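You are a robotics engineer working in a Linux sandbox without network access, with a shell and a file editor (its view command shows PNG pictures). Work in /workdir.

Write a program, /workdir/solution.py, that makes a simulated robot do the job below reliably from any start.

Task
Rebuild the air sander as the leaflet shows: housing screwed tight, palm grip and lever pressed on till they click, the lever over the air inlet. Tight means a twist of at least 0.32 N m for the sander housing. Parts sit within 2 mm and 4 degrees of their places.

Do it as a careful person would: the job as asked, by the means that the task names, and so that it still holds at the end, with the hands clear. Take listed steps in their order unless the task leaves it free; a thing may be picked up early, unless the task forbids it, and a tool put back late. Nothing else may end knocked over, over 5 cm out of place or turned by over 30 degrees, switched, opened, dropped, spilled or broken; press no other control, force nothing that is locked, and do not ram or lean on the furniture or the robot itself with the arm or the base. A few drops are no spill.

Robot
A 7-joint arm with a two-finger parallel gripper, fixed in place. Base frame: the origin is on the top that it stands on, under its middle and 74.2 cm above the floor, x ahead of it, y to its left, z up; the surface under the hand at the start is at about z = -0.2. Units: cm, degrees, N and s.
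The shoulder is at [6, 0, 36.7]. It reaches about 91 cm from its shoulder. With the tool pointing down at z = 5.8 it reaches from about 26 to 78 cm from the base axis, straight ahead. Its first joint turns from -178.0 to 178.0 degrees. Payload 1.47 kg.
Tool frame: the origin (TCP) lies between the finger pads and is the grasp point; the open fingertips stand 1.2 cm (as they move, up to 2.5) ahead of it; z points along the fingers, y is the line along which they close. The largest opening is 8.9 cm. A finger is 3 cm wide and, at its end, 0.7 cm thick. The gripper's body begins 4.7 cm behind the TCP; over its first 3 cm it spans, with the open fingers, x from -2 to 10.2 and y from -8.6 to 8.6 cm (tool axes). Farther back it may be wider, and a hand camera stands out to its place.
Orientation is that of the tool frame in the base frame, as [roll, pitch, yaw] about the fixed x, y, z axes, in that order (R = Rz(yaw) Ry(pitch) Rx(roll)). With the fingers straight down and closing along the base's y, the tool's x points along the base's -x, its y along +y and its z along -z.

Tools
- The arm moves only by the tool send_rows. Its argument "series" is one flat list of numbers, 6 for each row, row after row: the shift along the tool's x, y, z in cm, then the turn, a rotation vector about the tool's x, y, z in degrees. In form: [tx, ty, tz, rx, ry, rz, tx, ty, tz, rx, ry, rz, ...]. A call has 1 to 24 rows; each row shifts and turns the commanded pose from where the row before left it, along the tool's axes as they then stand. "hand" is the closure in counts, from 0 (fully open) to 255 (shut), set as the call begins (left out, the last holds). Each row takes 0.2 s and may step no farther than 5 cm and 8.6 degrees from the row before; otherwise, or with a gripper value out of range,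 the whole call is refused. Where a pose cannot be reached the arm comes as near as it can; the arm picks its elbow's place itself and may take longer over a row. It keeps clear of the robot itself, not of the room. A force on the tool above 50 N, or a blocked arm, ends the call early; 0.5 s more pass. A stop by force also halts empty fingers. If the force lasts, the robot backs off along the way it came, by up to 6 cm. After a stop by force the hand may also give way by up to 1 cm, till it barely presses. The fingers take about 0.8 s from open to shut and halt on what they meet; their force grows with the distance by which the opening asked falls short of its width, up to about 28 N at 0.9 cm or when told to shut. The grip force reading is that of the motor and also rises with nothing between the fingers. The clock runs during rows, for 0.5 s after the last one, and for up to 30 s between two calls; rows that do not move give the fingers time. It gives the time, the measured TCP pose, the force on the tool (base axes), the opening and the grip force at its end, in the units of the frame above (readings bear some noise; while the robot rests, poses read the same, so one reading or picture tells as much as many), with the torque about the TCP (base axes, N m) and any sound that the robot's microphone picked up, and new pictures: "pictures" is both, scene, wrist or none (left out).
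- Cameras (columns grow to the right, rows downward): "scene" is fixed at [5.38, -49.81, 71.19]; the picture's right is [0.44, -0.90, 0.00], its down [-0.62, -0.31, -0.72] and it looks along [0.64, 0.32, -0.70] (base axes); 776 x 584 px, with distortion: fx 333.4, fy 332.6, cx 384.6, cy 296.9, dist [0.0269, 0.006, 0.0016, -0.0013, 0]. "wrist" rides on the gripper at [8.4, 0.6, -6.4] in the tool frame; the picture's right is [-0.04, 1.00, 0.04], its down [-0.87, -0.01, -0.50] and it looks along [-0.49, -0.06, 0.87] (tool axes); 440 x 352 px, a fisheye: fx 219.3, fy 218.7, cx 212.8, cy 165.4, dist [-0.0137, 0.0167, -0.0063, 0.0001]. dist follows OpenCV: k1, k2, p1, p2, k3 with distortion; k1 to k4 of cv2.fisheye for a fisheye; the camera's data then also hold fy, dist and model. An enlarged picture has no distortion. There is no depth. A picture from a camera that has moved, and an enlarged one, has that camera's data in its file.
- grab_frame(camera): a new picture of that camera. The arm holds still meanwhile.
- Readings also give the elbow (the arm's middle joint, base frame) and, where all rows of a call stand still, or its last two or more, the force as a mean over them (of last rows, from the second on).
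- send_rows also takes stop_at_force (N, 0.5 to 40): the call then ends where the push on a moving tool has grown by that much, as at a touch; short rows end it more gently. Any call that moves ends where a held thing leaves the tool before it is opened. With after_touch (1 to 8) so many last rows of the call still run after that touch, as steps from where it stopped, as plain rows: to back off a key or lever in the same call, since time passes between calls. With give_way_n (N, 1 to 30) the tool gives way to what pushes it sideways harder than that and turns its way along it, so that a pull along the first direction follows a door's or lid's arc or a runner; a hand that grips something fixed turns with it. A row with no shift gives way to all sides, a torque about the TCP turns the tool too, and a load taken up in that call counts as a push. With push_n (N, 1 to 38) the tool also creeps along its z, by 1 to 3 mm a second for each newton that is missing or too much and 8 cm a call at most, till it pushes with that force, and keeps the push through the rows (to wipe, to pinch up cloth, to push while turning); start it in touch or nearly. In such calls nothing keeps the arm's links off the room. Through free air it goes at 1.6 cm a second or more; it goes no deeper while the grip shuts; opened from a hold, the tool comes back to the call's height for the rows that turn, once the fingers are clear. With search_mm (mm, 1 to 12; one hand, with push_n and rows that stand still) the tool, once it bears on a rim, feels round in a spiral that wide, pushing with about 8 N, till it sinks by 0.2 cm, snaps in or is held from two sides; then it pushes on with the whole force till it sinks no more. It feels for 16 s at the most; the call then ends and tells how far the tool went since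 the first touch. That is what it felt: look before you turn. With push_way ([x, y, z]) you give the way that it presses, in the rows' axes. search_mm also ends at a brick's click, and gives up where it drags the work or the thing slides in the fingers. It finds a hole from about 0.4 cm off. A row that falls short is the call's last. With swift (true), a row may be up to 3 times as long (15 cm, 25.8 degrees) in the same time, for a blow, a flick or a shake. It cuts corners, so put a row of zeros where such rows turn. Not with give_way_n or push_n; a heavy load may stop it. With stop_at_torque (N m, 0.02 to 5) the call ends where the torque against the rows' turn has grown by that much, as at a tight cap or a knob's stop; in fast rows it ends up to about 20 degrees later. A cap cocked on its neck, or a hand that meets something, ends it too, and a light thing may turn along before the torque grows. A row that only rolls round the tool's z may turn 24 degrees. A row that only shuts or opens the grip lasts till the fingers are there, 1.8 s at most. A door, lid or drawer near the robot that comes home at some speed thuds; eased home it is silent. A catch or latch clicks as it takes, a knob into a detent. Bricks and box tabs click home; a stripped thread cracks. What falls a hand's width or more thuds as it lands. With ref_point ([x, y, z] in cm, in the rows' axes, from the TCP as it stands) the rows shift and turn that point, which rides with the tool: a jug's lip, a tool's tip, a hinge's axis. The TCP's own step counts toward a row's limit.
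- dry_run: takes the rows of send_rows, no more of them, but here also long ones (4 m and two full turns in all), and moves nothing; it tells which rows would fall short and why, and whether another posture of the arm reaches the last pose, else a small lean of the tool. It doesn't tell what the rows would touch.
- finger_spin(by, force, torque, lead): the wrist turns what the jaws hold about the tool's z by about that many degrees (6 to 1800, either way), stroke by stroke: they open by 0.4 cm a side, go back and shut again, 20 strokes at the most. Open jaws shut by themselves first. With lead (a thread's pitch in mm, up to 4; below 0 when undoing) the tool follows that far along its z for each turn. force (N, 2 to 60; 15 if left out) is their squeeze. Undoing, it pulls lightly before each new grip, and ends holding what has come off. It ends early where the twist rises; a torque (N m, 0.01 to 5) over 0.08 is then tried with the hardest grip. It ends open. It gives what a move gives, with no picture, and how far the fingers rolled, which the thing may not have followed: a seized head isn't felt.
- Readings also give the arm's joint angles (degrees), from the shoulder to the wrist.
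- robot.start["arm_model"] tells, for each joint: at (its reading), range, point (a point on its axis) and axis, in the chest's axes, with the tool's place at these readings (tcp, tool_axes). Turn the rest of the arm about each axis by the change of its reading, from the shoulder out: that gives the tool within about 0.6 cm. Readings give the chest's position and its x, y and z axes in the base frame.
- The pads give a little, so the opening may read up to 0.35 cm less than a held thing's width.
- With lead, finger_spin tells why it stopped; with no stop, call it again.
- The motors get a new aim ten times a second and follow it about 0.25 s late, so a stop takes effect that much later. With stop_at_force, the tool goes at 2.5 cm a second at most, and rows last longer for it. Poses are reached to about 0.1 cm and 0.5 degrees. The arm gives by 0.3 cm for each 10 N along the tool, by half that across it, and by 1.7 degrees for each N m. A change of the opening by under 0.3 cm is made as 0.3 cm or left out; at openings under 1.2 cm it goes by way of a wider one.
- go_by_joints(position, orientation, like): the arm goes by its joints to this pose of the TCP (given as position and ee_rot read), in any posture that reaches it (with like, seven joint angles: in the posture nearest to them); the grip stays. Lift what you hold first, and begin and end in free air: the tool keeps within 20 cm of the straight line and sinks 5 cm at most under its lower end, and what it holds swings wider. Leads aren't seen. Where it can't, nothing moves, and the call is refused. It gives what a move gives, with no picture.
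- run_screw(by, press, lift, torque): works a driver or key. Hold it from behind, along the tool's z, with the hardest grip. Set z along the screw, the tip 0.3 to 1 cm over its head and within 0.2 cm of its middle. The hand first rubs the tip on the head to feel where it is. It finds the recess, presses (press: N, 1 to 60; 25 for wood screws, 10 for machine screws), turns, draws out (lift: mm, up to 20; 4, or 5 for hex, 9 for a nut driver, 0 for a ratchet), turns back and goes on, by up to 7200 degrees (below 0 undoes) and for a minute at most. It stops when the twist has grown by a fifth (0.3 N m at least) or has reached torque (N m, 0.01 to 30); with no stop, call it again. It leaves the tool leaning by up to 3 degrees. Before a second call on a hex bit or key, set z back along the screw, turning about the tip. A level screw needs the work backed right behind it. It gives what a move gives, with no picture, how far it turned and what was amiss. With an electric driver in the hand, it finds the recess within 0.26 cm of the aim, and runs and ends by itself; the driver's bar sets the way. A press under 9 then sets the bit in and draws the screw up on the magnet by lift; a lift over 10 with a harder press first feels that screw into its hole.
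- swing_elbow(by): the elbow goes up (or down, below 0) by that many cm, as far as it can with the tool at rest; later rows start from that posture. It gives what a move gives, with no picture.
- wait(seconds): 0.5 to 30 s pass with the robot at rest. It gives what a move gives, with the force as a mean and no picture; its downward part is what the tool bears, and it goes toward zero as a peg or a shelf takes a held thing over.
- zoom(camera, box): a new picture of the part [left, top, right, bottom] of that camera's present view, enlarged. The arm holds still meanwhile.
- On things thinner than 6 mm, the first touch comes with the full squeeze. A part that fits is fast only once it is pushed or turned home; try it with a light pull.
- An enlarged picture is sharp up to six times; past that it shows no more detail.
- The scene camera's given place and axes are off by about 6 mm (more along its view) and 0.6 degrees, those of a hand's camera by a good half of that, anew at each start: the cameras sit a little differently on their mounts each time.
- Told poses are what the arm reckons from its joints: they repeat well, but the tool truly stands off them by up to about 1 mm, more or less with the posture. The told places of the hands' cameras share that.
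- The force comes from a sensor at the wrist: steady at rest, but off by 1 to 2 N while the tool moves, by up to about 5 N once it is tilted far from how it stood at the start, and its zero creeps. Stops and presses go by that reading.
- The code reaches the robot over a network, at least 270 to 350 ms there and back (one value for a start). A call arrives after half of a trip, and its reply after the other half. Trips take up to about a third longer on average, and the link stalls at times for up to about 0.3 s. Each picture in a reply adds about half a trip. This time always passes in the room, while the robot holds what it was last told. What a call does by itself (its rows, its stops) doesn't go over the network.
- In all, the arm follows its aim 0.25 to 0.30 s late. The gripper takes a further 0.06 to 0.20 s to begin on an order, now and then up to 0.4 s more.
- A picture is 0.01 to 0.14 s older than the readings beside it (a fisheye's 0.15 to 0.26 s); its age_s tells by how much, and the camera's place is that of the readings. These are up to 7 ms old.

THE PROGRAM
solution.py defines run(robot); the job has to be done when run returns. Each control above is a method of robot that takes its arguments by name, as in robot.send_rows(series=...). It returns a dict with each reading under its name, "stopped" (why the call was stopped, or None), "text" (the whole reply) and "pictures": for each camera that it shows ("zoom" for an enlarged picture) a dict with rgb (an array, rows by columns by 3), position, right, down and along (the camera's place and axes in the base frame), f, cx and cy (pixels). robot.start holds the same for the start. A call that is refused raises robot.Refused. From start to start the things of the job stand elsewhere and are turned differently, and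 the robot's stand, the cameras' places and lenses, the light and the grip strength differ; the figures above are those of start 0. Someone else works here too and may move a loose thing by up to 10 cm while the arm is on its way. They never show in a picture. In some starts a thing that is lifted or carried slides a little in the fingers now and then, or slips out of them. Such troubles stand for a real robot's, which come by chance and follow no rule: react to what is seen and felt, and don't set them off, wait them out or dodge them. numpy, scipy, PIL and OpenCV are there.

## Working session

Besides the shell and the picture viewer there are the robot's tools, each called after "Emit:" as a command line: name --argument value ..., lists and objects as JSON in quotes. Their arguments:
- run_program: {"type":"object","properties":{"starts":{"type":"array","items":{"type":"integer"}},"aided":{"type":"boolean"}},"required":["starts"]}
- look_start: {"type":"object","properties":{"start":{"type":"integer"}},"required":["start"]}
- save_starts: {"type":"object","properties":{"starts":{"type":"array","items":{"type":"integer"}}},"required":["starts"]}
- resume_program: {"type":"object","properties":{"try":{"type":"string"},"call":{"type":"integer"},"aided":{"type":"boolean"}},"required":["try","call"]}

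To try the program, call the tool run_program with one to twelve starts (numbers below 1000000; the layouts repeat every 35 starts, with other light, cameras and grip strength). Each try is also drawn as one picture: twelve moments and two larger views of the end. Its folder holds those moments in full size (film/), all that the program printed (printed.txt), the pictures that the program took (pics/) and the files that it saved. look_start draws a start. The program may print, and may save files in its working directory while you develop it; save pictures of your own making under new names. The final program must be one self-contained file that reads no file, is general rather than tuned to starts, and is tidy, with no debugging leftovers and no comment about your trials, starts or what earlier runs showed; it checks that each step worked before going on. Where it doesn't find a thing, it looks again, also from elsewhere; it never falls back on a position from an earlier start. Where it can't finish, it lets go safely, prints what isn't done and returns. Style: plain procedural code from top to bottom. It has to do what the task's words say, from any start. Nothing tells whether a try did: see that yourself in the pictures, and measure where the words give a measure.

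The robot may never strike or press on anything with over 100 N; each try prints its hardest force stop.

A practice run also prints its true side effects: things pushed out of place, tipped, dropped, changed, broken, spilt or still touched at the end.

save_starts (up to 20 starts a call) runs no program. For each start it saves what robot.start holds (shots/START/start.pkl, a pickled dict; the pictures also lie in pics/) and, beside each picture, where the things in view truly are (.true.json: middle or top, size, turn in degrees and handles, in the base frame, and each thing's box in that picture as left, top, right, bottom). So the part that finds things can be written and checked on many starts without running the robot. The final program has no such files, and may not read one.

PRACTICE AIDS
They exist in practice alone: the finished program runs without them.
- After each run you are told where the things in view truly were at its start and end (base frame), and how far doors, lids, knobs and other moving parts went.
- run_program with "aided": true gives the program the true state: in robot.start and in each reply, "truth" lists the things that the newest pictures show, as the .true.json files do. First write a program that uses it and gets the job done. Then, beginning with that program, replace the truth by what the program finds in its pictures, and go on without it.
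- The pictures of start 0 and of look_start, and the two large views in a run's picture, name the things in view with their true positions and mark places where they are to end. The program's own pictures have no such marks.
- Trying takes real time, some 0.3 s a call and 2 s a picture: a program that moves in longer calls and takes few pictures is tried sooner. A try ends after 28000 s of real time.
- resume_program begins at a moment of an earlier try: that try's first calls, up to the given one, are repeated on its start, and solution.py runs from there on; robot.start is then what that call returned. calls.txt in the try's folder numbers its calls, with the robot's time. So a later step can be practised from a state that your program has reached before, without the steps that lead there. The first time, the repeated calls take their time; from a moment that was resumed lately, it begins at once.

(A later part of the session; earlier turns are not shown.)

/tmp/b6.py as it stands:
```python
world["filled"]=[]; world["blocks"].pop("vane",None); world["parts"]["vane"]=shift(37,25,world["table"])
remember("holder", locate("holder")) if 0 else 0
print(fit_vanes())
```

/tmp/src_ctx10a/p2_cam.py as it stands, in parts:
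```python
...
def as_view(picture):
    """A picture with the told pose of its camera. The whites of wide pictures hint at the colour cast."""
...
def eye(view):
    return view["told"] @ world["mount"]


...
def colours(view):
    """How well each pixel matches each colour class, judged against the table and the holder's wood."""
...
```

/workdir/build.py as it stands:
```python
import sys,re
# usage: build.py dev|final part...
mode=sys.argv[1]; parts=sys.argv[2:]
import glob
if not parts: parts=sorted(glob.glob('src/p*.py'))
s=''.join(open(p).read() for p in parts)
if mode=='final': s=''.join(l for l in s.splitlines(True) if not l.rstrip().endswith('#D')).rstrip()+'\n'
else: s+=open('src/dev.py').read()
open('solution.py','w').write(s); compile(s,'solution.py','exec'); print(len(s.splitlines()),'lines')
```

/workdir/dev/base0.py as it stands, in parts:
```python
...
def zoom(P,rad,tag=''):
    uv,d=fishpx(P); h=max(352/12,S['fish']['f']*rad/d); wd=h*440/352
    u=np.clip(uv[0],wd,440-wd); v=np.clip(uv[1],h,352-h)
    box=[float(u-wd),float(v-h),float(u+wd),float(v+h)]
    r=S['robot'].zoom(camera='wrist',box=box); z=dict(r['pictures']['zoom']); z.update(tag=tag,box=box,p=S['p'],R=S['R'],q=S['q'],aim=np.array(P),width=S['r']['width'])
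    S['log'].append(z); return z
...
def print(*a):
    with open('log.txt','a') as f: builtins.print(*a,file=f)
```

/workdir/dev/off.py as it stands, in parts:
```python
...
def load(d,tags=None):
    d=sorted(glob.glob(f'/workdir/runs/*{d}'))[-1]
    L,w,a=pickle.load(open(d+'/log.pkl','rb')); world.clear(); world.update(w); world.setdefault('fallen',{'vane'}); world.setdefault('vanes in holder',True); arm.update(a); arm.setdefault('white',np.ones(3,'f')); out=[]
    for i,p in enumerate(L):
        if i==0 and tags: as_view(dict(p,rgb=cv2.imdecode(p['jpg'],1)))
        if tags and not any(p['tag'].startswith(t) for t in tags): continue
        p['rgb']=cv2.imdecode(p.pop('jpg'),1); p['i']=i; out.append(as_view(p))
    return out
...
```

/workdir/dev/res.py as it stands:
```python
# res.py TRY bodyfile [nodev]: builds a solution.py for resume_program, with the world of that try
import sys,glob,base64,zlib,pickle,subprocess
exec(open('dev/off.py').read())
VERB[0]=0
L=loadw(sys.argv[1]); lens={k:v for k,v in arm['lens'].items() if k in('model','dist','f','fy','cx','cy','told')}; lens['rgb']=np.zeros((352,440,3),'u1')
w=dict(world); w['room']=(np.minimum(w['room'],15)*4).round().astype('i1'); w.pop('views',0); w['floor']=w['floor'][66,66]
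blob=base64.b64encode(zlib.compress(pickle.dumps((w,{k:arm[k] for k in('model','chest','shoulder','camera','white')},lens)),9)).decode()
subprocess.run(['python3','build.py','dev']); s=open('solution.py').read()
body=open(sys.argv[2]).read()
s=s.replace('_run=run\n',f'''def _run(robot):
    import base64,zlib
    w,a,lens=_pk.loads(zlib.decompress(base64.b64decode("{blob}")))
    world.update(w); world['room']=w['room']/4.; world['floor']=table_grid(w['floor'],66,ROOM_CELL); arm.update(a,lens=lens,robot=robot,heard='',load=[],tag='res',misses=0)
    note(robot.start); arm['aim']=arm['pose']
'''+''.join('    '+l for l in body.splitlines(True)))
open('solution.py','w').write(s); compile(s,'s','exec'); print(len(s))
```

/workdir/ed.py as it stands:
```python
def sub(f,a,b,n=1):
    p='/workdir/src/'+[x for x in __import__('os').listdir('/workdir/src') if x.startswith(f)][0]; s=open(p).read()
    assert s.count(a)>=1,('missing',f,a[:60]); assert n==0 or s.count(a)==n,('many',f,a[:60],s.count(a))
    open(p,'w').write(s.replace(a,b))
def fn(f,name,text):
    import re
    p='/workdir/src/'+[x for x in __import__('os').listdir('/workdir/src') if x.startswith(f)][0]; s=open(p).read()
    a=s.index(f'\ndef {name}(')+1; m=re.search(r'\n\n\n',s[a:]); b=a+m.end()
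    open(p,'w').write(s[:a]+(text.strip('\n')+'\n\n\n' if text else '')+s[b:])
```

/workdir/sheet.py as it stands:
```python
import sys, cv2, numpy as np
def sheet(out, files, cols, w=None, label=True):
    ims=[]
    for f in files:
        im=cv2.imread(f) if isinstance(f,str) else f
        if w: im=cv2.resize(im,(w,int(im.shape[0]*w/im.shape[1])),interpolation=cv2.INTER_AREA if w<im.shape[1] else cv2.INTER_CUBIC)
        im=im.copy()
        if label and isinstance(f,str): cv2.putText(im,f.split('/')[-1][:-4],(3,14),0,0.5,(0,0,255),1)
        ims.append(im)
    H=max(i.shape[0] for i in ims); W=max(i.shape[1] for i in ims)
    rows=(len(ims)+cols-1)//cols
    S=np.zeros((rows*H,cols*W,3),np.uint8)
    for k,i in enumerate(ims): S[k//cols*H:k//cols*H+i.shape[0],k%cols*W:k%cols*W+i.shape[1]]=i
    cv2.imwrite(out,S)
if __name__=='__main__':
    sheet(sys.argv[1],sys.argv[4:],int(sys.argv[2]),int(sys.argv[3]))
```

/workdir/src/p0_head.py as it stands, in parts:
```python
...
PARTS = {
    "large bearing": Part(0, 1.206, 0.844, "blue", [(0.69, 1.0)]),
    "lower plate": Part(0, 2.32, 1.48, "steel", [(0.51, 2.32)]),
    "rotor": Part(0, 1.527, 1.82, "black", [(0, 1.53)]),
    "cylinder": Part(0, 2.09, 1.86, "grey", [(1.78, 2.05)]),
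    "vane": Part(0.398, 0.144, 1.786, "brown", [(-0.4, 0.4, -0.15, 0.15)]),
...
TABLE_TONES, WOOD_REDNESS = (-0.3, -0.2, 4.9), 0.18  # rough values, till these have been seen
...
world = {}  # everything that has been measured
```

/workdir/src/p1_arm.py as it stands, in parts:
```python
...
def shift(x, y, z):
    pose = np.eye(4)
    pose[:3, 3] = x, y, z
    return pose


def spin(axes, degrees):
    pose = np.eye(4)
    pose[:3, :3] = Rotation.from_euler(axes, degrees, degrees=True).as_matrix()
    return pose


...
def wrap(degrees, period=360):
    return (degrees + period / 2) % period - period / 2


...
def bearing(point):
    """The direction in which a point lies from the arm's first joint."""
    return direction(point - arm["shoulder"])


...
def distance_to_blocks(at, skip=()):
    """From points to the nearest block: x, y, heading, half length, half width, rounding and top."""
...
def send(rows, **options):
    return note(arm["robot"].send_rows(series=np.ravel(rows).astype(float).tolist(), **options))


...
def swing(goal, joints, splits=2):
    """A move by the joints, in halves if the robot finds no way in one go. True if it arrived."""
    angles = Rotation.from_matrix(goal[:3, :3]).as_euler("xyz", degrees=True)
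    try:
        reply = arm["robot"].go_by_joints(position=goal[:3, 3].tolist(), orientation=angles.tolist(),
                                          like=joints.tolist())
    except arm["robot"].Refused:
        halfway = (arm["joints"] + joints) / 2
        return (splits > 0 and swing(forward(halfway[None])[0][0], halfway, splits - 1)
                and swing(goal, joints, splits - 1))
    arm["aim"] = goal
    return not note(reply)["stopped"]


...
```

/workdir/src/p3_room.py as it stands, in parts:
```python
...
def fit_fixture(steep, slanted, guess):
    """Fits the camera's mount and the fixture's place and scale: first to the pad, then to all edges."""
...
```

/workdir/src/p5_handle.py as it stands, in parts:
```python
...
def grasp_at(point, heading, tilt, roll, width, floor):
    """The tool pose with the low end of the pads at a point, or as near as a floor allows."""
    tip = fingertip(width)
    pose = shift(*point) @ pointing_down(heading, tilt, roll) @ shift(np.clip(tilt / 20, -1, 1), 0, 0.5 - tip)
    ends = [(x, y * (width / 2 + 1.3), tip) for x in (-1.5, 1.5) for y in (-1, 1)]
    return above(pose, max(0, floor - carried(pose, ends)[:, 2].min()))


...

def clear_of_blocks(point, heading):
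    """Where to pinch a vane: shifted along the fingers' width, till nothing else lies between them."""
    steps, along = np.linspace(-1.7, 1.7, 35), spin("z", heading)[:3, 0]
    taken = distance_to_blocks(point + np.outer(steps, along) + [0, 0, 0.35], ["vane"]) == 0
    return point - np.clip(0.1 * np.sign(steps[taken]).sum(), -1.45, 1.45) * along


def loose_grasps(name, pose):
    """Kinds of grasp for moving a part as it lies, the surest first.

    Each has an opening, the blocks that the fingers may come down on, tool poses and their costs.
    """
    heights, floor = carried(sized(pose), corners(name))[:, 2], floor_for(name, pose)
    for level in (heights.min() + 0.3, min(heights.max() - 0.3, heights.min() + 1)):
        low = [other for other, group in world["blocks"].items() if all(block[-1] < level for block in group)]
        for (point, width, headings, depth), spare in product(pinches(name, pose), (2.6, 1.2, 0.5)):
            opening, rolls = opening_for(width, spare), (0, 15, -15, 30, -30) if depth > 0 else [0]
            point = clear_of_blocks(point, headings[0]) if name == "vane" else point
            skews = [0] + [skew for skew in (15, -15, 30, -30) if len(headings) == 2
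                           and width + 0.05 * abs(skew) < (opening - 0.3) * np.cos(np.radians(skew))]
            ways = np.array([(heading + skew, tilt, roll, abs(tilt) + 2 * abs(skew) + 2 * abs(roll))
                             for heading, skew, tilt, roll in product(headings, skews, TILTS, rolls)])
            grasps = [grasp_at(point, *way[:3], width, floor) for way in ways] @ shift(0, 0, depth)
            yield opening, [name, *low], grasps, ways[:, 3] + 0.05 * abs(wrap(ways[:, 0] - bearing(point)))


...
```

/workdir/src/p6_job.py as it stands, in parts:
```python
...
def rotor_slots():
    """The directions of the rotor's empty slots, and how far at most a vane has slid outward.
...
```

```bash
cd /workdir && python3 - <<'E'
from ed import *
fn('p5','clear_of_blocks','''
def off_blocks(point, heading):
    """The shift along the fingers' width that leaves nothing between them but a vane at a point."""
    steps, along = np.linspace(-1.7, 1.7, 35), spin("z", heading)[:3, 0]
    taken = distance_to_blocks(point + np.outer(steps, along) + [0, 0, 0.35], ["vane"]) == 0
    return -np.clip(0.1 * np.sign(steps[taken]).sum(), -1.45, 1.45) * along
''')
sub('p5','''            point = clear_of_blocks(point, headings[0]) if name == "vane" else point
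''','''            aside = off_blocks(point, headings[0]) * (name == "vane")
''')
sub('p5','''            grasps = [grasp_at(point, *way[:3], width, floor) for way in ways] @ shift(0, 0, depth)
            yield opening, [name, *low], grasps, ways[:, 3] + 0.05 * abs(wrap(ways[:, 0] - bearing(point)))
''','''            grasps = [grasp_at(point + aside, *way[:3], width, floor) for way in ways] @ shift(0, 0, depth)
            costs = ways[:, 3] * (1 + 4 * norm(aside)) + 0.05 * abs(wrap(ways[:, 0] - bearing(point)))
            yield opening, [name, *low], grasps, costs
''')
E
python3 dev/res.py 063_start452 /tmp/b6.py
```

```text
1917 lines
3491919
```

Emit:
resume_program --try "063_start452" --call 1381 --aided true

```text
start 452: the program ran to its end; ended at 2992 s after 118 calls; force stops 0; side effects: none; picture: runs/065_start452/film.png
truly, at the start (base frame, cm): large bearing middle [52.0, 17.3, 0.3], turned -34.0 degrees; lower end plate middle [38.2, 9.0, 0.6], turned -82.0 degrees; slotted rotor middle [30.9, 4.0, 0.8], turned 31.0 degrees; motor cylinder middle [32.8, 20.1, 0.8], turned -59.0 degrees; upper end plate middle [47.0, 36.9, 0.5], turned -33.0 degrees; small bearing middle [59.8, 22.8, 0.3], turned 118.0 degrees; sander housing middle [28.7, 35.4, 2.0], turned -124.0 degrees; palm grip middle [41.0, 54.7, 0.5], turned 91.0 degrees; throttle lever middle [44.7, 47.1, 0.4], turned 45.0 degrees; leaflet middle [6.6, 43.9, 12.4], turned 34.0 degrees
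truly, at the end (base frame, cm): lower end plate middle [40.9, 29.1, 5.0], turned -65.0 degrees; slotted rotor middle [40.9, 29.0, 6.5], turned 74.0 degrees; motor cylinder middle [40.9, 29.1, 6.5], turned -35.0 degrees; rotor vane middle [42.0, 29.1, 6.5], turned -1.0 degrees; rotor vane middle [41.2, 30.2, 6.5], turned -105.0 degrees; rotor vane middle [41.3, 27.9, 6.5], turned 110.0 degrees; rotor vane middle [39.9, 29.7, 6.5], turned -33.0 degrees; rotor vane middle [39.9, 28.3, 6.5], turned 37.0 degrees; upper end plate middle [47.0, 36.9, 0.5], turned -33.0 degrees; small bearing middle [59.8, 22.8, 0.3], turned 118.0 degrees; sander housing middle [28.7, 35.4, 2.0], turned -124.0 degrees; palm grip middle [41.0, 54.7, 0.5], turned 91.0 degrees; throttle lever middle [44.7, 47.1, 0.4], turned 45.0 degrees; vane holder middle [28.5, 19.4, 0.4], turned 129.0 degrees; leaflet middle [6.6, 43.9, 12.4], turned 34.0 degrees
True
```

```bash
cd /workdir && grep -n "EV\|move vane\|insert\|'hand': 255" runs/065_start452/log.txt | cut -c1-150; cp -r src /tmp/src_ctx10b; python3 build.py final && awk 'length>110' solution.py; python3 - <<'E'
import ast,re
s=open('solution.py').read(); t=ast.parse(s)
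names=[n.name for n in t.body if isinstance(n,ast.FunctionDef)]
for n in t.body:
    if isinstance(n,ast.Assign):
        for x in ast.walk(n.targets[0]):
            if isinstance(x,ast.Name): names.append(x.id)
    if isinstance(n,(ast.Import,ast.ImportFrom)): names+=[a.asname or a.name for a in n.names]
print('unused',[n for n in names if len(re.findall(r'\b'+n+r'\b',s))<2])
for f in ast.walk(t):
    if isinstance(f,ast.FunctionDef):
        st={x.id for x in ast.walk(f) if isinstance(x,ast.Name) and isinstance(x.ctx,ast.Store)}|{a.arg for a in f.args.args}
        ld={x.id for x in ast.walk(f) if isinstance(x,ast.Name) and isinstance(x.ctx,ast.Load)}
        if st-ld-{'_'}: print(f.name,st-ld)
print(re.findall(r'.*(?:\blog\(|truth|open\(|_err|_fit\().*',s))
E
cp solution.py /tmp/final3.py
```

```text
54:move vane cost 8.481 opening 4.508
60:#35 2830.3 send [35.57, 23.61, 3.19] F [0.4, -0.5, 1.3] Tz -0.010 w 1.920 {'hand': 255} 
98:EV tip
105:#65 2893.2 send [42.53, 12.71, 2.42] F [0.9, 0.3, 1.3] Tz 0.090 w 0.290 {'hand': 255} 
154:#99 2959.8 send [40.14, 14.67, 3.49] F [0.5, -0.5, 1.3] Tz 0.000 w 0.290 {'hand': 255} 
166:insert vane 6.052 (0, 0)
1825 lines
unused ['run']
['    red, green, blue = np.moveaxis(np.log(rgb + 10.0), -1, 0)']
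```

Emit:
run_program --starts '[455,456,457,458,459,460,461,462,463,464,465,466]'

```text
start 455: the program ran to its end; ended at 1494 s after 841 calls; force stops 0; side effects: none; picture: runs/066_start455/film.png
truly, at the start (base frame, cm): large bearing middle [41.4, -14.1, 0.2], turned 55.0 degrees; lower end plate middle [57.4, -1.3, 0.5], turned 33.0 degrees; slotted rotor middle [58.3, -21.7, 0.7], turned -159.0 degrees; motor cylinder middle [23.9, 4.6, 0.7], turned 123.0 degrees; rotor vane middle [26.9, -7.9, 1.1], turned 93.0 degrees; rotor vane middle [29.7, -8.1, 1.1], turned -94.0 degrees; upper end plate middle [50.8, -3.8, 0.4], turned 165.0 degrees; small bearing middle [55.0, -26.3, 0.2], turned 3.0 degrees; sander housing middle [78.3, 1.1, 1.8], turned -5.0 degrees; palm grip middle [43.9, -37.5, 0.4], turned -58.0 degrees; throttle lever middle [69.5, -21.7, 0.3], turned 37.0 degrees; leaflet middle [69.7, 19.1, 12.4], turned -6.0 degrees; tool oil bottle middle [12.2, 32.9, 10.6], turned -6.0 degrees
truly, at the end (base frame, cm): sander housing middle [57.3, -12.9, 7.0], turned 24.0 degrees; palm grip middle [55.8, -13.6, 9.7], turned -35.0 degrees; throttle lever middle [57.1, -13.0, 10.8], turned 24.0 degrees; vane holder middle [32.6, -8.3, 0.3], turned -4.0 degrees
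The sander is rebuilt.

start 456: the program ran to its end; ended at 792 s after 491 calls; force stops 0; side effects: none; picture: runs/066_start456/film.png
truly, at the start (base frame, cm): large bearing middle [36.2, -9.6, -0.4], turned -148.0 degrees; lower end plate middle [67.7, -24.7, 0.0], turned -16.0 degrees; slotted rotor middle [29.7, -13.2, 0.1], turned -84.0 degrees; motor cylinder middle [26.5, -38.0, 0.2], turned -26.0 degrees; rotor vane middle [71.2, -41.8, 0.5], turned -123.0 degrees; rotor vane middle [68.6, -40.3, 0.5], turned 57.0 degrees; rotor vane middle [66.0, -38.8, 0.5], turned 54.0 degrees; rotor vane middle [63.5, -37.4, 0.5], turned 60.0 degrees; rotor vane middle [60.9, -35.9, 0.5], turned 60.0 degrees; upper end plate middle [64.1, -13.9, -0.2], turned -134.0 degrees; small bearing middle [44.0, -11.7, -0.4], turned 107.0 degrees; sander housing middle [50.7, -39.9, 1.3], turned -42.0 degrees; palm grip middle [75.4, -12.6, -0.2], turned -112.0 degrees; throttle lever middle [29.9, -21.8, -0.3], turned -180.0 degrees; leaflet middle [43.1, -58.4, 11.9], turned -178.0 degrees; supply box middle [0.7, -64.1, 2.9], turned -147.0 degrees
truly, at the end (base frame, cm): lower end plate middle [51.9, -24.4, 4.3], turned -27.0 degrees; slotted rotor middle [51.9, -24.3, 5.8], turned -132.0 degrees; motor cylinder middle [51.9, -24.4, 5.8], turned -1.0 degrees; upper end plate middle [64.1, -13.9, -0.2], turned -134.0 degrees; small bearing middle [44.0, -11.7, -0.4], turned 107.0 degrees; sander housing middle [50.7, -39.9, 1.3], turned -42.0 degrees; palm grip middle [75.4, -12.6, -0.2], turned -112.0 degrees; throttle lever middle [29.9, -21.8, -0.3], turned -180.0 degrees; vane holder middle [65.9, -38.8, -0.3], turned 150.0 degrees
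Not done: vanes, upper end plate, small bearing, housing, palm grip, lever

start 457: the program ran to its end; ended at 1507 s after 874 calls; force stops 0; side effects: none; picture: runs/066_start457/film.png
truly, at the start (base frame, cm): large bearing middle [55.3, -18.2, 0.4], turned -5.0 degrees; lower end plate middle [51.9, -11.4, 0.8], turned 161.0 degrees; slotted rotor middle [41.0, -40.8, 1.0], turned 81.0 degrees; motor cylinder middle [60.9, -11.1, 1.0], turned 90.0 degrees; upper end plate middle [38.4, -35.9, 0.6], turned 111.0 degrees; small bearing middle [56.5, -40.1, 0.4], turned 34.0 degrees; sander housing middle [35.1, -19.1, 2.1], turned -47.0 degrees; palm grip middle [67.5, -22.6, 0.6], turned 60.0 degrees; throttle lever middle [23.9, -28.6, 0.5], turned -153.0 degrees; vane holder middle [67.8, -31.1, 0.5], turned -165.0 degrees
truly, at the end (base frame, cm): sander housing middle [48.3, -25.6, 7.5], turned 162.0 degrees; palm grip middle [50.0, -26.2, 10.3], turned 55.0 degrees; throttle lever middle [48.5, -25.7, 11.5], turned 162.0 degrees; vane holder middle [67.7, -31.1, 0.5], turned -165.0 degrees
The sander is rebuilt.

start 458: the program ran to its end; ended at 1278 s after 730 calls; force stops 0; side effects: none; picture: runs/066_start458/film.png
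truly, at the start (base frame, cm): large bearing middle [69.4, -5.5, -0.2], turned 29.0 degrees; lower end plate middle [50.9, -0.2, 0.1], turned -72.0 degrees; slotted rotor middle [32.4, 0.6, 0.3], turned 115.0 degrees; motor cylinder middle [37.6, 8.1, 0.3], turned -8.0 degrees; upper end plate middle [69.5, 8.0, 0.0], turned 136.0 degrees; small bearing middle [50.7, 30.2, -0.2], turned 128.0 degrees; sander housing middle [62.0, 23.6, 1.5], turned -144.0 degrees; palm grip middle [31.7, 27.4, 0.0], turned 156.0 degrees; throttle lever middle [78.3, 22.5, -0.1], turned 5.0 degrees; vane holder middle [39.7, 18.8, -0.1], turned -9.0 degrees
truly, at the end (base frame, cm): sander housing middle [59.5, 10.3, 7.0], turned -39.0 degrees; palm grip middle [58.1, 11.4, 9.7], turned 98.0 degrees; throttle lever middle [59.4, 10.4, 10.9], turned -39.0 degrees; vane holder middle [39.7, 18.8, -0.1], turned -9.0 degrees
The sander is rebuilt.

start 459: the program ran to its end; ended at 1443 s after 828 calls; force stops 0; side effects: none; picture: runs/066_start459/film.png
truly, at the start (base frame, cm): large bearing middle [65.3, 52.7, 0.3], turned 65.0 degrees; lower end plate middle [23.4, 30.8, 0.6], turned -16.0 degrees; slotted rotor middle [43.4, 40.7, 0.8], turned -148.0 degrees; motor cylinder middle [48.1, 46.7, 0.8], turned -12.0 degrees; rotor vane middle [24.0, 15.4, 1.2], turned -34.0 degrees; rotor vane middle [25.5, 18.0, 1.2], turned 150.0 degrees; rotor vane middle [26.9, 20.5, 1.2], turned -32.0 degrees; rotor vane middle [28.4, 23.1, 1.2], turned 154.0 degrees; rotor vane middle [29.9, 25.6, 1.2], turned 157.0 degrees; upper end plate middle [36.4, 30.9, 0.5], turned -38.0 degrees; small bearing middle [53.9, 25.3, 0.3], turned 72.0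 degrees; sander housing middle [76.6, 44.9, 2.0], turned -141.0 degrees; palm grip middle [44.0, 20.7, 0.5], turned 175.0 degrees; throttle lever middle [62.7, 39.0, 0.4], turned 49.0 degrees; vane holder middle [26.9, 20.5, 0.4], turned 60.0 degrees
truly, at the end (base frame, cm): sander housing middle [49.0, 33.6, 7.4], turned 47.0 degrees; palm grip middle [47.8, 32.4, 10.1], turned -175.0 degrees; throttle lever middle [48.9, 33.5, 11.3], turned 47.0 degrees; vane holder middle [27.0, 20.6, 0.4], turned 60.0 degrees
The sander is rebuilt.

start 460: the program ran to its end; ended at 1327 s after 770 calls; force stops 0; side effects: none; picture: runs/066_start460/film.png
truly, at the start (base frame, cm): large bearing middle [31.2, 43.4, -0.2], turned 136.0 degrees; lower end plate middle [48.0, 55.8, 0.2], turned -143.0 degrees; slotted rotor middle [55.7, 40.9, 0.3], turned -34.0 degrees; motor cylinder middle [29.2, 53.7, 0.4], turned 157.0 degrees; upper end plate middle [64.2, 23.3, 0.0], turned -17.0 degrees; small bearing middle [32.9, 15.8, -0.2], turned 133.0 degrees; sander housing middle [43.0, 45.5, 1.6], turned -70.0 degrees; palm grip middle [39.2, 20.9, 0.0], turned 100.0 degrees; throttle lever middle [66.8, 48.8, -0.1], turned 33.0 degrees; vane holder middle [20.7, 32.4, -0.1], turned 39.0 degrees
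truly, at the end (base frame, cm): sander housing middle [45.0, 37.7, 6.7], turned 16.0 degrees; palm grip middle [43.4, 37.2, 9.3], turned 107.0 degrees; throttle lever middle [44.9, 37.7, 10.4], turned 16.0 degrees; vane holder middle [20.7, 32.4, -0.1], turned 39.0 degrees
The sander is rebuilt.

start 461: the program ran to its end; ended at 1317 s after 742 calls; force stops 0; side effects: none; picture: runs/066_start461/film.png
truly, at the start (base frame, cm): large bearing middle [53.9, 27.7, -0.3], turned 96.0 degrees; lower end plate middle [38.0, 53.5, 0.1], turned 121.0 degrees; slotted rotor middle [24.6, 15.9, 0.3], turned -170.0 degrees; motor cylinder middle [33.4, 40.6, 0.3], turned 145.0 degrees; rotor vane middle [24.8, 25.3, 0.6], turned -21.0 degrees; rotor vane middle [25.8, 28.0, 0.6], turned 152.0 degrees; rotor vane middle [26.9, 30.7, 0.6], turned -21.0 degrees; upper end plate middle [38.4, 13.8, -0.1], turned 144.0 degrees; small bearing middle [39.4, 25.8, -0.3], turned -121.0 degrees; sander housing middle [54.2, 48.5, 1.4], turned 51.0 degrees; palm grip middle [78.3, 33.2, -0.1], turned 171.0 degrees; throttle lever middle [62.2, 41.3, -0.2], turned 17.0 degrees; leaflet middle [25.1, 69.1, 12.9], turned 36.0 degrees; vane holder middle [25.8, 28.0, -0.2], turned 69.0 degrees; tool oil bottle middle [-17.6, 29.8, 10.8], turned 51.0 degrees
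truly, at the end (base frame, cm): sander housing middle [43.1, 38.2, 6.8], turned 112.0 degrees; palm grip middle [43.8, 36.6, 9.6], turned -176.0 degrees; throttle lever middle [43.2, 38.0, 10.8], turned 112.0 degrees; vane holder middle [25.8, 28.0, -0.2], turned 69.0 degrees
The sander is rebuilt.

start 462: the program ran to its end; ended at 1348 s after 784 calls; force stops 0; side effects: none; picture: runs/066_start462/film.png
truly, at the start (base frame, cm): large bearing middle [40.9, 25.2, 0.4], turned -79.0 degrees; lower end plate middle [54.2, 42.5, 0.8], turned -130.0 degrees; slotted rotor middle [28.0, 47.9, 0.9], turned 140.0 degrees; motor cylinder middle [27.5, 21.2, 1.0], turned -98.0 degrees; rotor vane middle [18.6, 22.7, 1.3], turned 158.0 degrees; rotor vane middle [19.7, 25.3, 1.3], turned -24.0 degrees; rotor vane middle [20.9, 27.9, 1.3], turned -31.0 degrees; rotor vane middle [22.1, 30.5, 1.3], turned 150.0 degrees; rotor vane middle [23.3, 33.1, 1.3], turned 161.0 degrees; upper end plate middle [36.3, 49.8, 0.6], turned -158.0 degrees; small bearing middle [63.5, 46.8, 0.4], turned -78.0 degrees; sander housing middle [43.2, 62.7, 2.1], turned 163.0 degrees; palm grip middle [17.1, 48.4, 0.6], turned -122.0 degrees; throttle lever middle [54.9, 55.0, 0.5], turned 34.0 degrees; leaflet middle [7.8, 63.5, 13.2], turned 42.0 degrees; vane holder middle [20.9, 27.9, 0.5], turned 66.0 degrees
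truly, at the end (base frame, cm): sander housing middle [36.5, 38.9, 7.3], turned 103.0 degrees; palm grip middle [36.8, 37.3, 10.0], turned -137.0 degrees; throttle lever middle [36.5, 38.8, 11.2], turned 103.0 degrees; vane holder middle [20.9, 27.9, 0.5], turned 66.0 degrees
The sander is rebuilt.

start 463: the program ran to its end; ended at 1412 s after 818 calls; force stops 0; side effects: none; picture: runs/066_start463/film.png
truly, at the start (base frame, cm): large bearing middle [58.5, 31.4, 0.4], turned 87.0 degrees; lower end plate middle [46.6, 19.7, 0.7], turned 155.0 degrees; slotted rotor middle [43.2, 44.8, 0.9], turned -25.0 degrees; motor cylinder middle [36.5, 22.1, 0.9], turned 11.0 degrees; rotor vane middle [15.6, 18.2, 1.3], turned 119.0 degrees; rotor vane middle [18.4, 19.5, 1.3], turned -71.0 degrees; rotor vane middle [21.1, 20.7, 1.3], turned -72.0 degrees; upper end plate middle [31.3, 50.0, 0.5], turned -45.0 degrees; small bearing middle [19.9, 35.1, 0.4], turned -159.0 degrees; sander housing middle [48.2, 29.6, 2.1], turned -72.0 degrees; palm grip middle [66.9, 52.9, 0.5], turned -39.0 degrees; throttle lever middle [46.9, 52.5, 0.4], turned 55.0 degrees; leaflet middle [9.7, 53.6, 13.4], turned 47.0 degrees; vane holder middle [21.1, 20.7, 0.4], turned 25.0 degrees
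truly, at the end (base frame, cm): sander housing middle [38.2, 35.9, 7.6], turned 145.0 degrees; palm grip middle [39.7, 34.9, 10.3], turned -16.0 degrees; throttle lever middle [38.4, 35.8, 11.5], turned 145.0 degrees; vane holder middle [23.9, 19.7, 0.5], turned 25.0 degrees; leaflet middle [9.7, 53.6, 13.4], turned 47.0 degrees
The sander is rebuilt.

start 464: the program ran to its end; ended at 1447 s after 835 calls; force stops 1, the hardest at 50 N; side effects: none; picture: runs/066_start464/film.png
truly, at the start (base frame, cm): large bearing middle [34.5, -13.8, 0.2], turned 117.0 degrees; lower end plate middle [44.0, 13.2, 0.5], turned -13.0 degrees; slotted rotor middle [40.5, -22.6, 0.7], turned -47.0 degrees; motor cylinder middle [51.9, -21.4, 0.7], turned 73.0 degrees; rotor vane middle [25.0, 11.6, 1.1], turned 60.0 degrees; rotor vane middle [27.5, 10.3, 1.1], turned 60.0 degrees; rotor vane middle [32.6, 7.7, 1.1], turned 56.0 degrees; upper end plate middle [28.1, -5.8, 0.4], turned 117.0 degrees; small bearing middle [79.0, -12.6, 0.2], turned -72.0 degrees; sander housing middle [68.0, 2.8, 1.8], turned -124.0 degrees; palm grip middle [35.8, -6.5, 0.4], turned -107.0 degrees; throttle lever middle [68.0, -9.3, 0.3], turned 37.0 degrees; vane holder middle [30.0, 9.0, 0.3], turned -27.0 degrees; leaflet middle [55.2, 27.5, 13.2], turned -9.0 degrees
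truly, at the end (base frame, cm): sander housing middle [51.5, -5.6, 7.0], turned -34.0 degrees; palm grip middle [50.2, -4.7, 9.7], turned -87.0 degrees; throttle lever middle [51.4, -5.5, 10.8], turned -34.0 degrees; vane holder middle [29.9, 9.1, 0.3], turned -27.0 degrees; leaflet middle [55.2, 27.5, 13.2], turned -9.0 degrees
The sander is rebuilt.

start 465: the program ran to its end; ended at 1316 s after 773 calls; force stops 0; side effects: none; picture: runs/066_start465/film.png
truly, at the start (base frame, cm): large bearing middle [39.1, 57.3, 0.3], turned -28.0 degrees; lower end plate middle [44.6, 69.2, 0.6], turned -168.0 degrees; slotted rotor middle [26.5, 18.6, 0.8], turned 126.0 degrees; motor cylinder middle [66.4, 54.9, 0.8], turned -154.0 degrees; upper end plate middle [49.7, 36.7, 0.5], turned -83.0 degrees; small bearing middle [22.8, 24.3, 0.3], turned 150.0 degrees; sander housing middle [68.4, 37.4, 2.1], turned -70.0 degrees; palm grip middle [48.5, 51.0, 0.5], turned -174.0 degrees; throttle lever middle [47.6, 57.7, 0.4], turned 14.0 degrees
truly, at the end (base frame, cm): sander housing middle [38.8, 41.1, 7.7], turned -93.0 degrees; palm grip middle [38.8, 42.8, 10.5], turned -163.0 degrees; throttle lever middle [38.8, 41.2, 11.7], turned -93.0 degrees; leaflet middle [15.4, 54.9, 13.1], turned 49.0 degrees; vane holder middle [21.3, 38.8, 0.4], turned 58.0 degrees
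The sander is rebuilt.

start 466: the program ran to its end; ended at 1238 s after 708 calls; force stops 0; side effects: none; picture: runs/066_start466/film.png
truly, at the start (base frame, cm): large bearing middle [34.5, 38.0, -0.2], turned -74.0 degrees; lower end plate middle [28.2, 44.7, 0.1], turned 28.0 degrees; slotted rotor middle [34.7, 26.2, 0.3], turned 104.0 degrees; motor cylinder middle [35.1, 18.7, 0.3], turned 87.0 degrees; upper end plate middle [55.8, 15.4, 0.0], turned 40.0 degrees; small bearing middle [59.1, 40.2, -0.2], turned -8.0 degrees; sander housing middle [45.8, 56.9, 1.4], turned 60.0 degrees; palm grip middle [44.9, 22.6, 0.0], turned 60.0 degrees; throttle lever middle [56.1, 44.2, -0.1], turned 58.0 degrees; vane holder middle [25.3, 26.4, -0.1], turned 51.0 degrees
truly, at the end (base frame, cm): sander housing middle [43.4, 32.6, 6.5], turned -28.0 degrees; palm grip middle [41.9, 33.4, 9.1], turned 148.0 degrees; throttle lever middle [43.2, 32.7, 10.3], turned -28.0 degrees; vane holder middle [25.3, 26.4, -0.1], turned 51.0 degrees
The sander is rebuilt.
```

View /workdir/runs/066_start456/film.png

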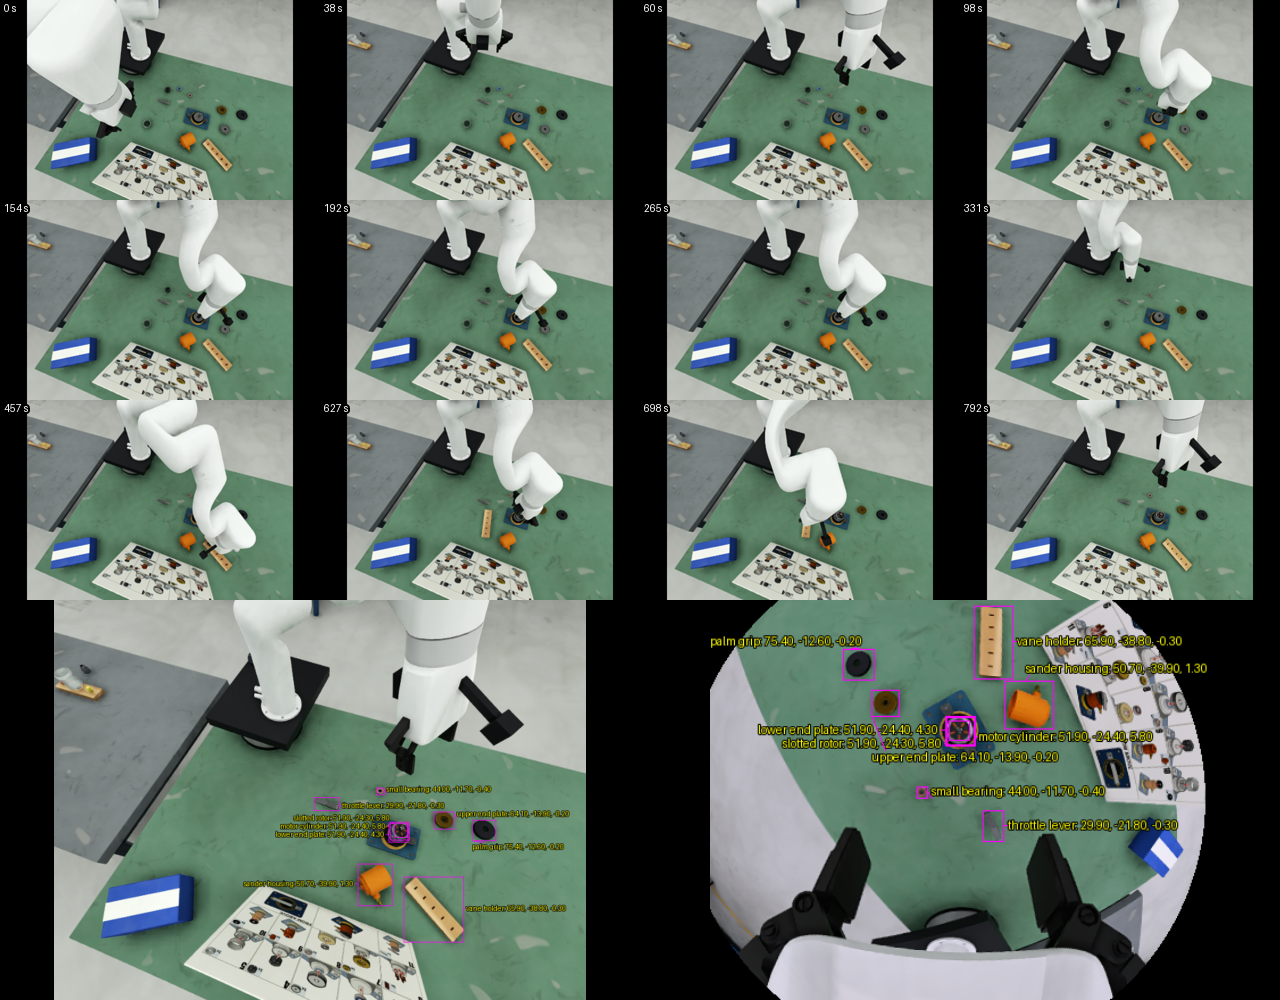

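```bash
cd /workdir && ls runs/066_start456 runs/066_start456/pics | head -150 | tr '\n' ' '; echo; awk '{print $1,$4}' runs/066_start456/calls.txt | sed -n 225,491p | sed 's/go_by_joints/g/; s/send_rows/s/; s/wait/w/; s/zoom/Z/' | awk '{printf "%s", $2; if($1%20==0) printf "(%d)",$1}'
```

```text
runs/066_start456: calls.txt film film.png pics printed.txt solution.py  runs/066_start456/pics: 000_scene.json 000_scene.png 000_wrist.json 000_wrist.png 006_wrist.json 006_wrist.png 009_wrist.json 009_wrist.png 014_wrist.json 014_wrist.png 015_zoom.json 015_zoom.png 019_wrist.json 019_wrist.png 020_zoom.json 020_zoom.png 025_wrist.json 025_wrist.png 026_zoom.json 026_zoom.png 034_wrist.json 034_wrist.png 035_zoom.json 035_zoom.png 043_wrist.json 043_wrist.png 044_zoom.json 044_zoom.png 049_wrist.json 049_wrist.png 050_zoom.json 050_zoom.png 053_wrist.json 053_wrist.png 054_zoom.json 054_zoom.png 058_zoom.json 058_zoom.png 062_zoom.json 062_zoom.png 066_zoom.json 066_zoom.png 070_zoom.json 070_zoom.png 073_zoom.json 073_zoom.png 077_zoom.json 077_zoom.png 080_zoom.json 080_zoom.png 084_zoom.json 084_zoom.png 096_zoom.json 096_zoom.png 097_zoom.json 097_zoom.png 101_zoom.json 101_zoom.png 105_zoom.json 105_zoom.png 116_zoom.json 116_zoom.png 166_zoom.json 166_zoom.png 167_zoom.json 167_zoom.png 170_zoom.json 170_zoom.png 176_zoom.json 176_zoom.png 187_zoom.json 187_zoom.png 211_zoom.json 211_zoom.png 212_zoom.json 212_zoom.png 215_zoom.json 215_zoom.png 220_zoom.json 220_zoom.png 224_zoom.json 224_zoom.png 227_zoom.json 227_zoom.png 231_zoom.json 231_zoom.png 235_zoom.json 235_zoom.png 245_zoom.json 245_zoom.png 268_zoom.json 268_zoom.png 269_zoom.json 269_zoom.png 272_zoom.json 272_zoom.png 276_zoom.json 276_zoom.png 287_zoom.json 287_zoom.png 310_zoom.json 310_zoom.png 313_zoom.json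 313_zoom.png 314_zoom.json 314_zoom.png 317_zoom.json 317_zoom.png 322_zoom.json 322_zoom.png 345_zoom.json 345_zoom.png 348_zoom.json 348_zoom.png 349_zoom.json 349_zoom.png 352_zoom.json 352_zoom.png 357_zoom.json 357_zoom.png 379_zoom.json 379_zoom.png 382_zoom.json 382_zoom.png 383_zoom.json 383_zoom.png 386_zoom.json 386_zoom.png 391_zoom.json 391_zoom.png 408_zoom.json 408_zoom.png 411_zoom.json 411_zoom.png 412_zoom.json 412_zoom.png 415_zoom.json 415_zoom.png 420_zoom.json 420_zoom.png 441_zoom.json 
sssgwZZgwZsgwZss(240)sssgggwZssssssssgsss(260)ssssssgwZgwZZgwZsggw(280)Zsssssggsssssssssssg(300)wZgwZZgwZsggwZsssssg(320)sssssssssssgwZgwZZgw(340)ZsggwZsssssgggsssssg(360)wZgwZZgwZsgwZsssssgs(380)ssssssssssgwZgwZZgwZ(400)sgwZsssssgggssssssss(420)sssgwZgwZZgwZsgwZsss(440)ssgsssssssssssggwZgw(460)ZZgwZsgwZsssssgggsss(480)ssgwZZgwZgg
```

```bash
cd /workdir && ls runs/066_start456/pics | grep png | tail -22 | tr '\n' ' '; python3 - <<'E'
import cv2,numpy as np,glob
F=sorted(glob.glob('runs/066_start456/pics/*zoom.png')); i=[k for k,f in enumerate(F) if '310_' in f][0]
S=F[i::5][:7]+F[i+2::5][:7]
ims=[cv2.putText(cv2.resize(cv2.imread(f),(260,260)),f.split('/')[-1][:3],(4,18),0,.6,(0,255,255),2) for f in S]
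while len(ims)%5: ims.append(0*ims[0])
cv2.imwrite('v/a.png',np.vstack([np.hstack(ims[k:k+5]) for k in range(0,len(ims),5)]))
E
```

```text
411_zoom.png 412_zoom.png 415_zoom.png 420_zoom.png 441_zoom.png 444_zoom.png 445_zoom.png 448_zoom.png 452_zoom.png 475_zoom.png 478_zoom.png 479_zoom.png 482_zoom.png 487_zoom.png 509_zoom.png 512_zoom.png 513_zoom.png 516_zoom.png 520_zoom.png 537_zoom.png 538_zoom.png 541_zoom.png 
```

View /workdir/v/a.png

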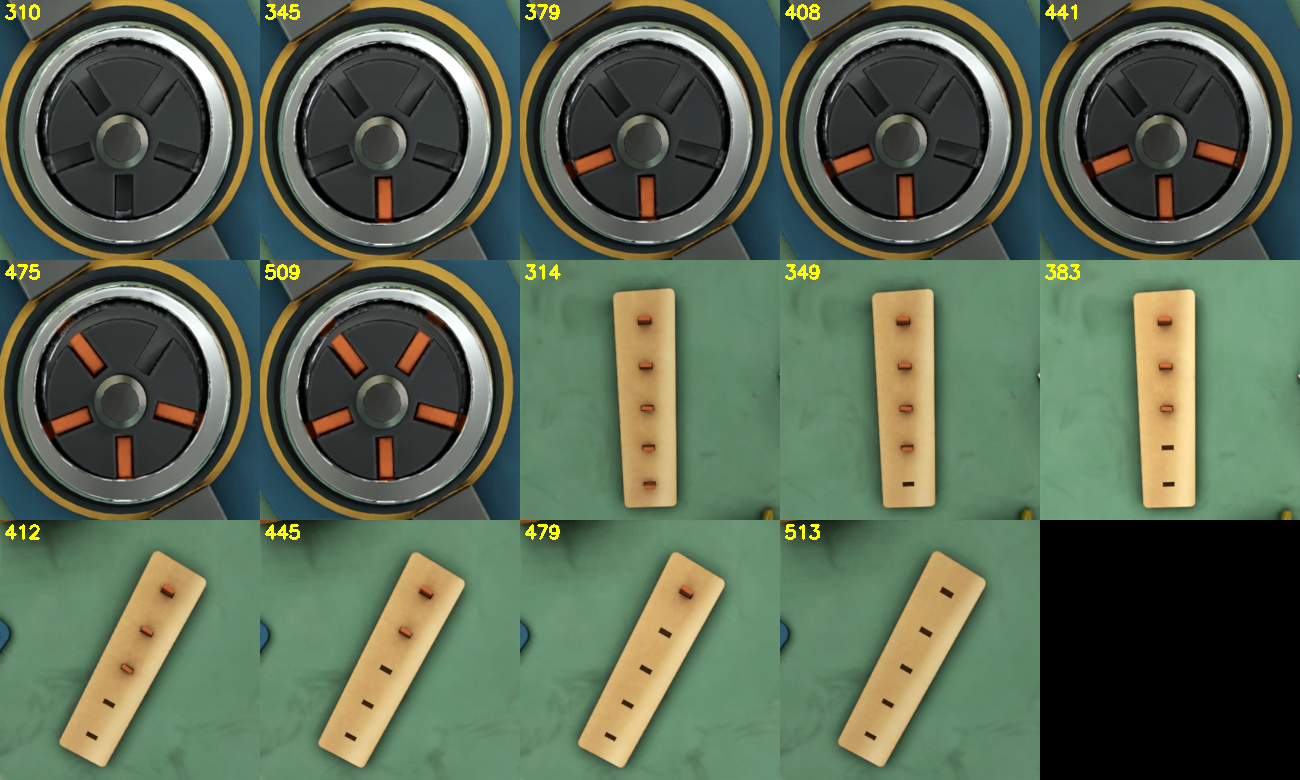

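```bash
cd /workdir && cat dev/off.py; cat runs/066_start456/pics/509_zoom.json; echo; grep -h "^slots" runs/0[456]*/log.txt | python3 -c "
import sys,re,numpy as np
D={}
for l in sys.stdin:
    f=float(l.split()[1]); B=re.findall(r'\[([^\]]*)\]',l)
    if len(B)<2: continue
    n=(np.array(B[1].split(),float)>.25).sum(); D.setdefault(n,[]).append(f)
for n in sorted(D): print(n,len(D[n]),np.percentile(D[n],[0,2,10,50]).round(2))"
```

```text
import sys,glob,pickle
sys.path.insert(0,'/workdir')
from sheet import sheet
for _p in sorted(glob.glob('/workdir/src/p*.py')): exec(compile(open(_p).read(),_p,'exec'))
np.set_printoptions(suppress=True,linewidth=200,precision=3)
def log(*a):
    if VERB[0]: print(*[f'{x:.3f}' if isinstance(x,float) else x for x in a])
VERB=[1]
def load(d,tags=None):
    d=sorted(glob.glob(f'/workdir/runs/*{d}'))[-1]
    L,w,a=pickle.load(open(d+'/log.pkl','rb')); world.clear(); world.update(w); world.setdefault('fallen',{'vane'}); world.setdefault('vanes in holder',True); arm.update(a); arm.setdefault('white',np.ones(3,'f')); out=[]
    for i,p in enumerate(L):
        if i==0 and tags: as_view(dict(p,rgb=cv2.imdecode(p['jpg'],1)))
        if tags and not any(p['tag'].startswith(t) for t in tags): continue
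        p['rgb']=cv2.imdecode(p.pop('jpg'),1); p['i']=i; out.append(as_view(p))
    return out
def bgr(v): return v['rgb'][:,:,::-1].copy()
def lab(im,t):
    im=np.ascontiguousarray(im); cv2.putText(im,str(t),(3,18),0,0.6,(255,255,255),3); cv2.putText(im,str(t),(3,18),0,0.6,(0,0,200),1); return im
def draw(v,pts,k=1,im=None,ok=None):
    if im is None: im=cv2.resize(bgr(v),None,fx=k,fy=k,interpolation=cv2.INTER_CUBIC)
    for i,u in enumerate((pixels(v,pts)+.5)*k-.5):
        cv2.circle(im,(int(round(u[0])),int(round(u[1]))),1,(255,0,255) if ok is None or ok[i] else (255,255,0),-1)
    return im
TN={'lower plate':'lower end plate','upper plate':'upper end plate','rotor':'slotted rotor','cylinder':'motor cylinder','vane':'rotor vane','holder':'vane holder','housing':'sander housing','lever':'throttle lever'}
def drawfit(v,n,P,k=1):
    o=outline(n,carried(inv(P),eye(v)[:3,3])); C=sized(inv(eye(v))@P); at,nr,w=find_edges(v,o,C,2)
    g=((pixels(v,carried(C,o[:,:3]))-at)*nr).sum(1)
    return draw(v,carried(C,o[:,:3]),k,ok=(w>.2)&(abs(g)<1.5))
def _fit(*a): pass
def _rough(*a): pass
def _err(*a): return ''
def loadw(d):
    L=load(d); W=[v for v in L if v.get('model')=='fisheye' and v['tag'].startswith('finding')]
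    arm['lens']=W[0]; map_room(W[-7:]); return L
{"position": [51.86, -24.34, 23.72], "right": [-0.4578, -0.8871, -0.059], "down": [-0.8542, 0.4204, 0.3058], "along": [-0.2465, 0.1904, -0.9502], "f": 1302.0, "cx": 144.1, "cy": 628.0, "age_s": 0.203}
0 157 [0.68 0.74 0.77 0.83]
1 142 [0.7  0.75 0.78 0.86]
2 152 [0.76 0.77 0.81 0.86]
3 174 [0.76 0.77 0.81 0.87]
4 201 [0.77 0.79 0.83 0.86]
5 145 [0.79 0.81 0.83 0.88]
```

```bash
cd /workdir && cat > dev/t71.py <<'E'
exec(open('dev/off.py').read())
import json
from PIL import Image
D='runs/066_start456/pics/'
def pic(n):
    j=json.load(open(D+n+'.json')); j={k:(np.array(v) if isinstance(v,list) else v) for k,v in j.items()}
    return as_view(dict(j,rgb=np.array(Image.open(D+n+'.png').convert('RGB'))))
world.update(mount=np.eye(4), table=-0.8, scale=1.05, blocks={}, parts={}, filled=[],loose=set(PARTS), fallen={"vane"}, green=TABLE_TONES, wood=WOOD_REDNESS)
colours(pic('053_wrist'))
V=[pic(f'{n:03d}_zoom') for n in (58,62,66,70,73,77,80,84)]
print(fit_fixture([V[i] for i in (0,1,4,5,6)],[V[i] for i in (2,3,7)],np.array([51.9,-24.4,-0.8])))
look_down_on=lambda *a:True
for n in (310,345,379,408,441,475,509):
    v=pic(f'{n}_zoom'); part_view=lambda *a:v
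    print(n,v['grain'],rotor_slots())
E
python3 dev/t71.py
```

```text
Traceback (most recent call last):
  File "/workdir/dev/t71.py", line 11, in <module>
    print(fit_fixture([V[i] for i in (0,1,4,5,6)],[V[i] for i in (2,3,7)],np.array([51.9,-24.4,-0.8])))
          ~~~~~~~~~~~^^^^^^^^^^^^^^^^^^^^^^^^^^^^^^^^^^^^^^^^^^^^^^^^^^^^^^^^^^^^^^^^^^^^^^^^^^^^^^^^^
  File "/workdir/src/p3_room.py", line 93, in fit_fixture
    x = least_squares(lambda x: np.r_[gaps(x) / 10, (x - first) / spread], first, x_scale="jac").x
        ~~~~~~~~~~~~~^^^^^^^^^^^^^^^^^^^^^^^^^^^^^^^^^^^^^^^^^^^^^^^^^^^^^^^^^^^^^^^^^^^^^^^^^^^
  File "/workdir/src/p3_room.py", line 93, in <lambda>
    x = least_squares(lambda x: np.r_[gaps(x) / 10, (x - first) / spread], first, x_scale="jac").x
                                      ~~~~^^^
  File "/workdir/src/p3_room.py", line 88, in gaps
    return np.ravel([pixels(view, carried(posed(x, view), circle(3.54, 0.69)[:, :3])) - rim
                                          ~~~~~^^^^^^^^^
  File "/workdir/src/p3_room.py", line 85, in posed
    return inv(view["told"] @ mounted(x)) @ shift(*x[5:8]) @ np.diag([x[8], x[8], x[8], 1])
                              ~~~~~~~^^^
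  File "/workdir/src/p3_room.py", line 69, in mounted
    return moved(np.r_[[x[0], x[1], 0] @ arm["camera"][:3, :3], x[2:5]])
                                         ~~~^^^^^^^^^^
KeyError: 'camera'
```

```bash
cd /workdir && sed -i "s|^colours(pic('053_wrist'))|colours(pic('053_wrist')); arm['camera']=pickle.load(open('runs/063_start443/log.pkl','rb'))[2]['camera']|" dev/t71.py && python3 dev/t71.py
```

```text
coarse [  0.431   0.104  -0.239   0.085   0.08   51.846 -24.358  -0.629   1.056] 1.359
fine [  0.417  -0.053  -0.11    0.272   0.545  51.892 -24.32   -0.887   1.07 ] 0.787
True
slots 0.858 8.789 [0.681 0.823 0.001] [-0.057 -0.071 -0.085 -0.066 -0.064] -0.061844826 0
310 0.718454 (array([  8.789,  80.789, 152.789, 224.789, 296.789]), 0)
slots 0.839 10.554 [0.732 0.921 0.001] [-0.061 -0.072  0.619 -0.064 -0.067] -0.059212208 0.045
345 0.71363604 (array([ 10.554,  82.554, 226.554, 298.554]), np.float64(0.04537561861450179))
slots 0.845 11.694 [0.806 0.77  0.   ] [-0.061  0.61   0.621 -0.063 -0.065] -0.05257249 0.038
379 0.70414317 (array([ 11.694, 227.694, 299.694]), np.float64(0.03807260113188837))
slots 0.864 11.693 [0.533 0.798 0.001] [-0.062  0.609  0.619 -0.067 -0.065] -0.05225897 0.042
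408 0.7068802 (array([ 11.693, 227.693, 299.693]), np.float64(0.04234956318331973))
slots 0.890 11.829 [0.834 0.967 0.001] [-0.057  0.606  0.623  0.601 -0.065] -0.062283278 0.058
441 0.6897789 (array([ 11.829, 299.829]), np.float64(0.05776100179533705))
slots 0.871 11.845 [0.379 0.956 0.001] [ 0.601  0.612  0.619  0.599 -0.063] -0.052117586 0.065
475 0.71148646 (array([299.845]), np.float64(0.06503723962223407))
slots 0.432 10.671 [ 0.121  0.848 -0.   ] [0.607 0.61  0.612 0.604 0.593] -0.057486057 0.082
509 0.71911967 (None, np.float64(0.08157840409144168))
```

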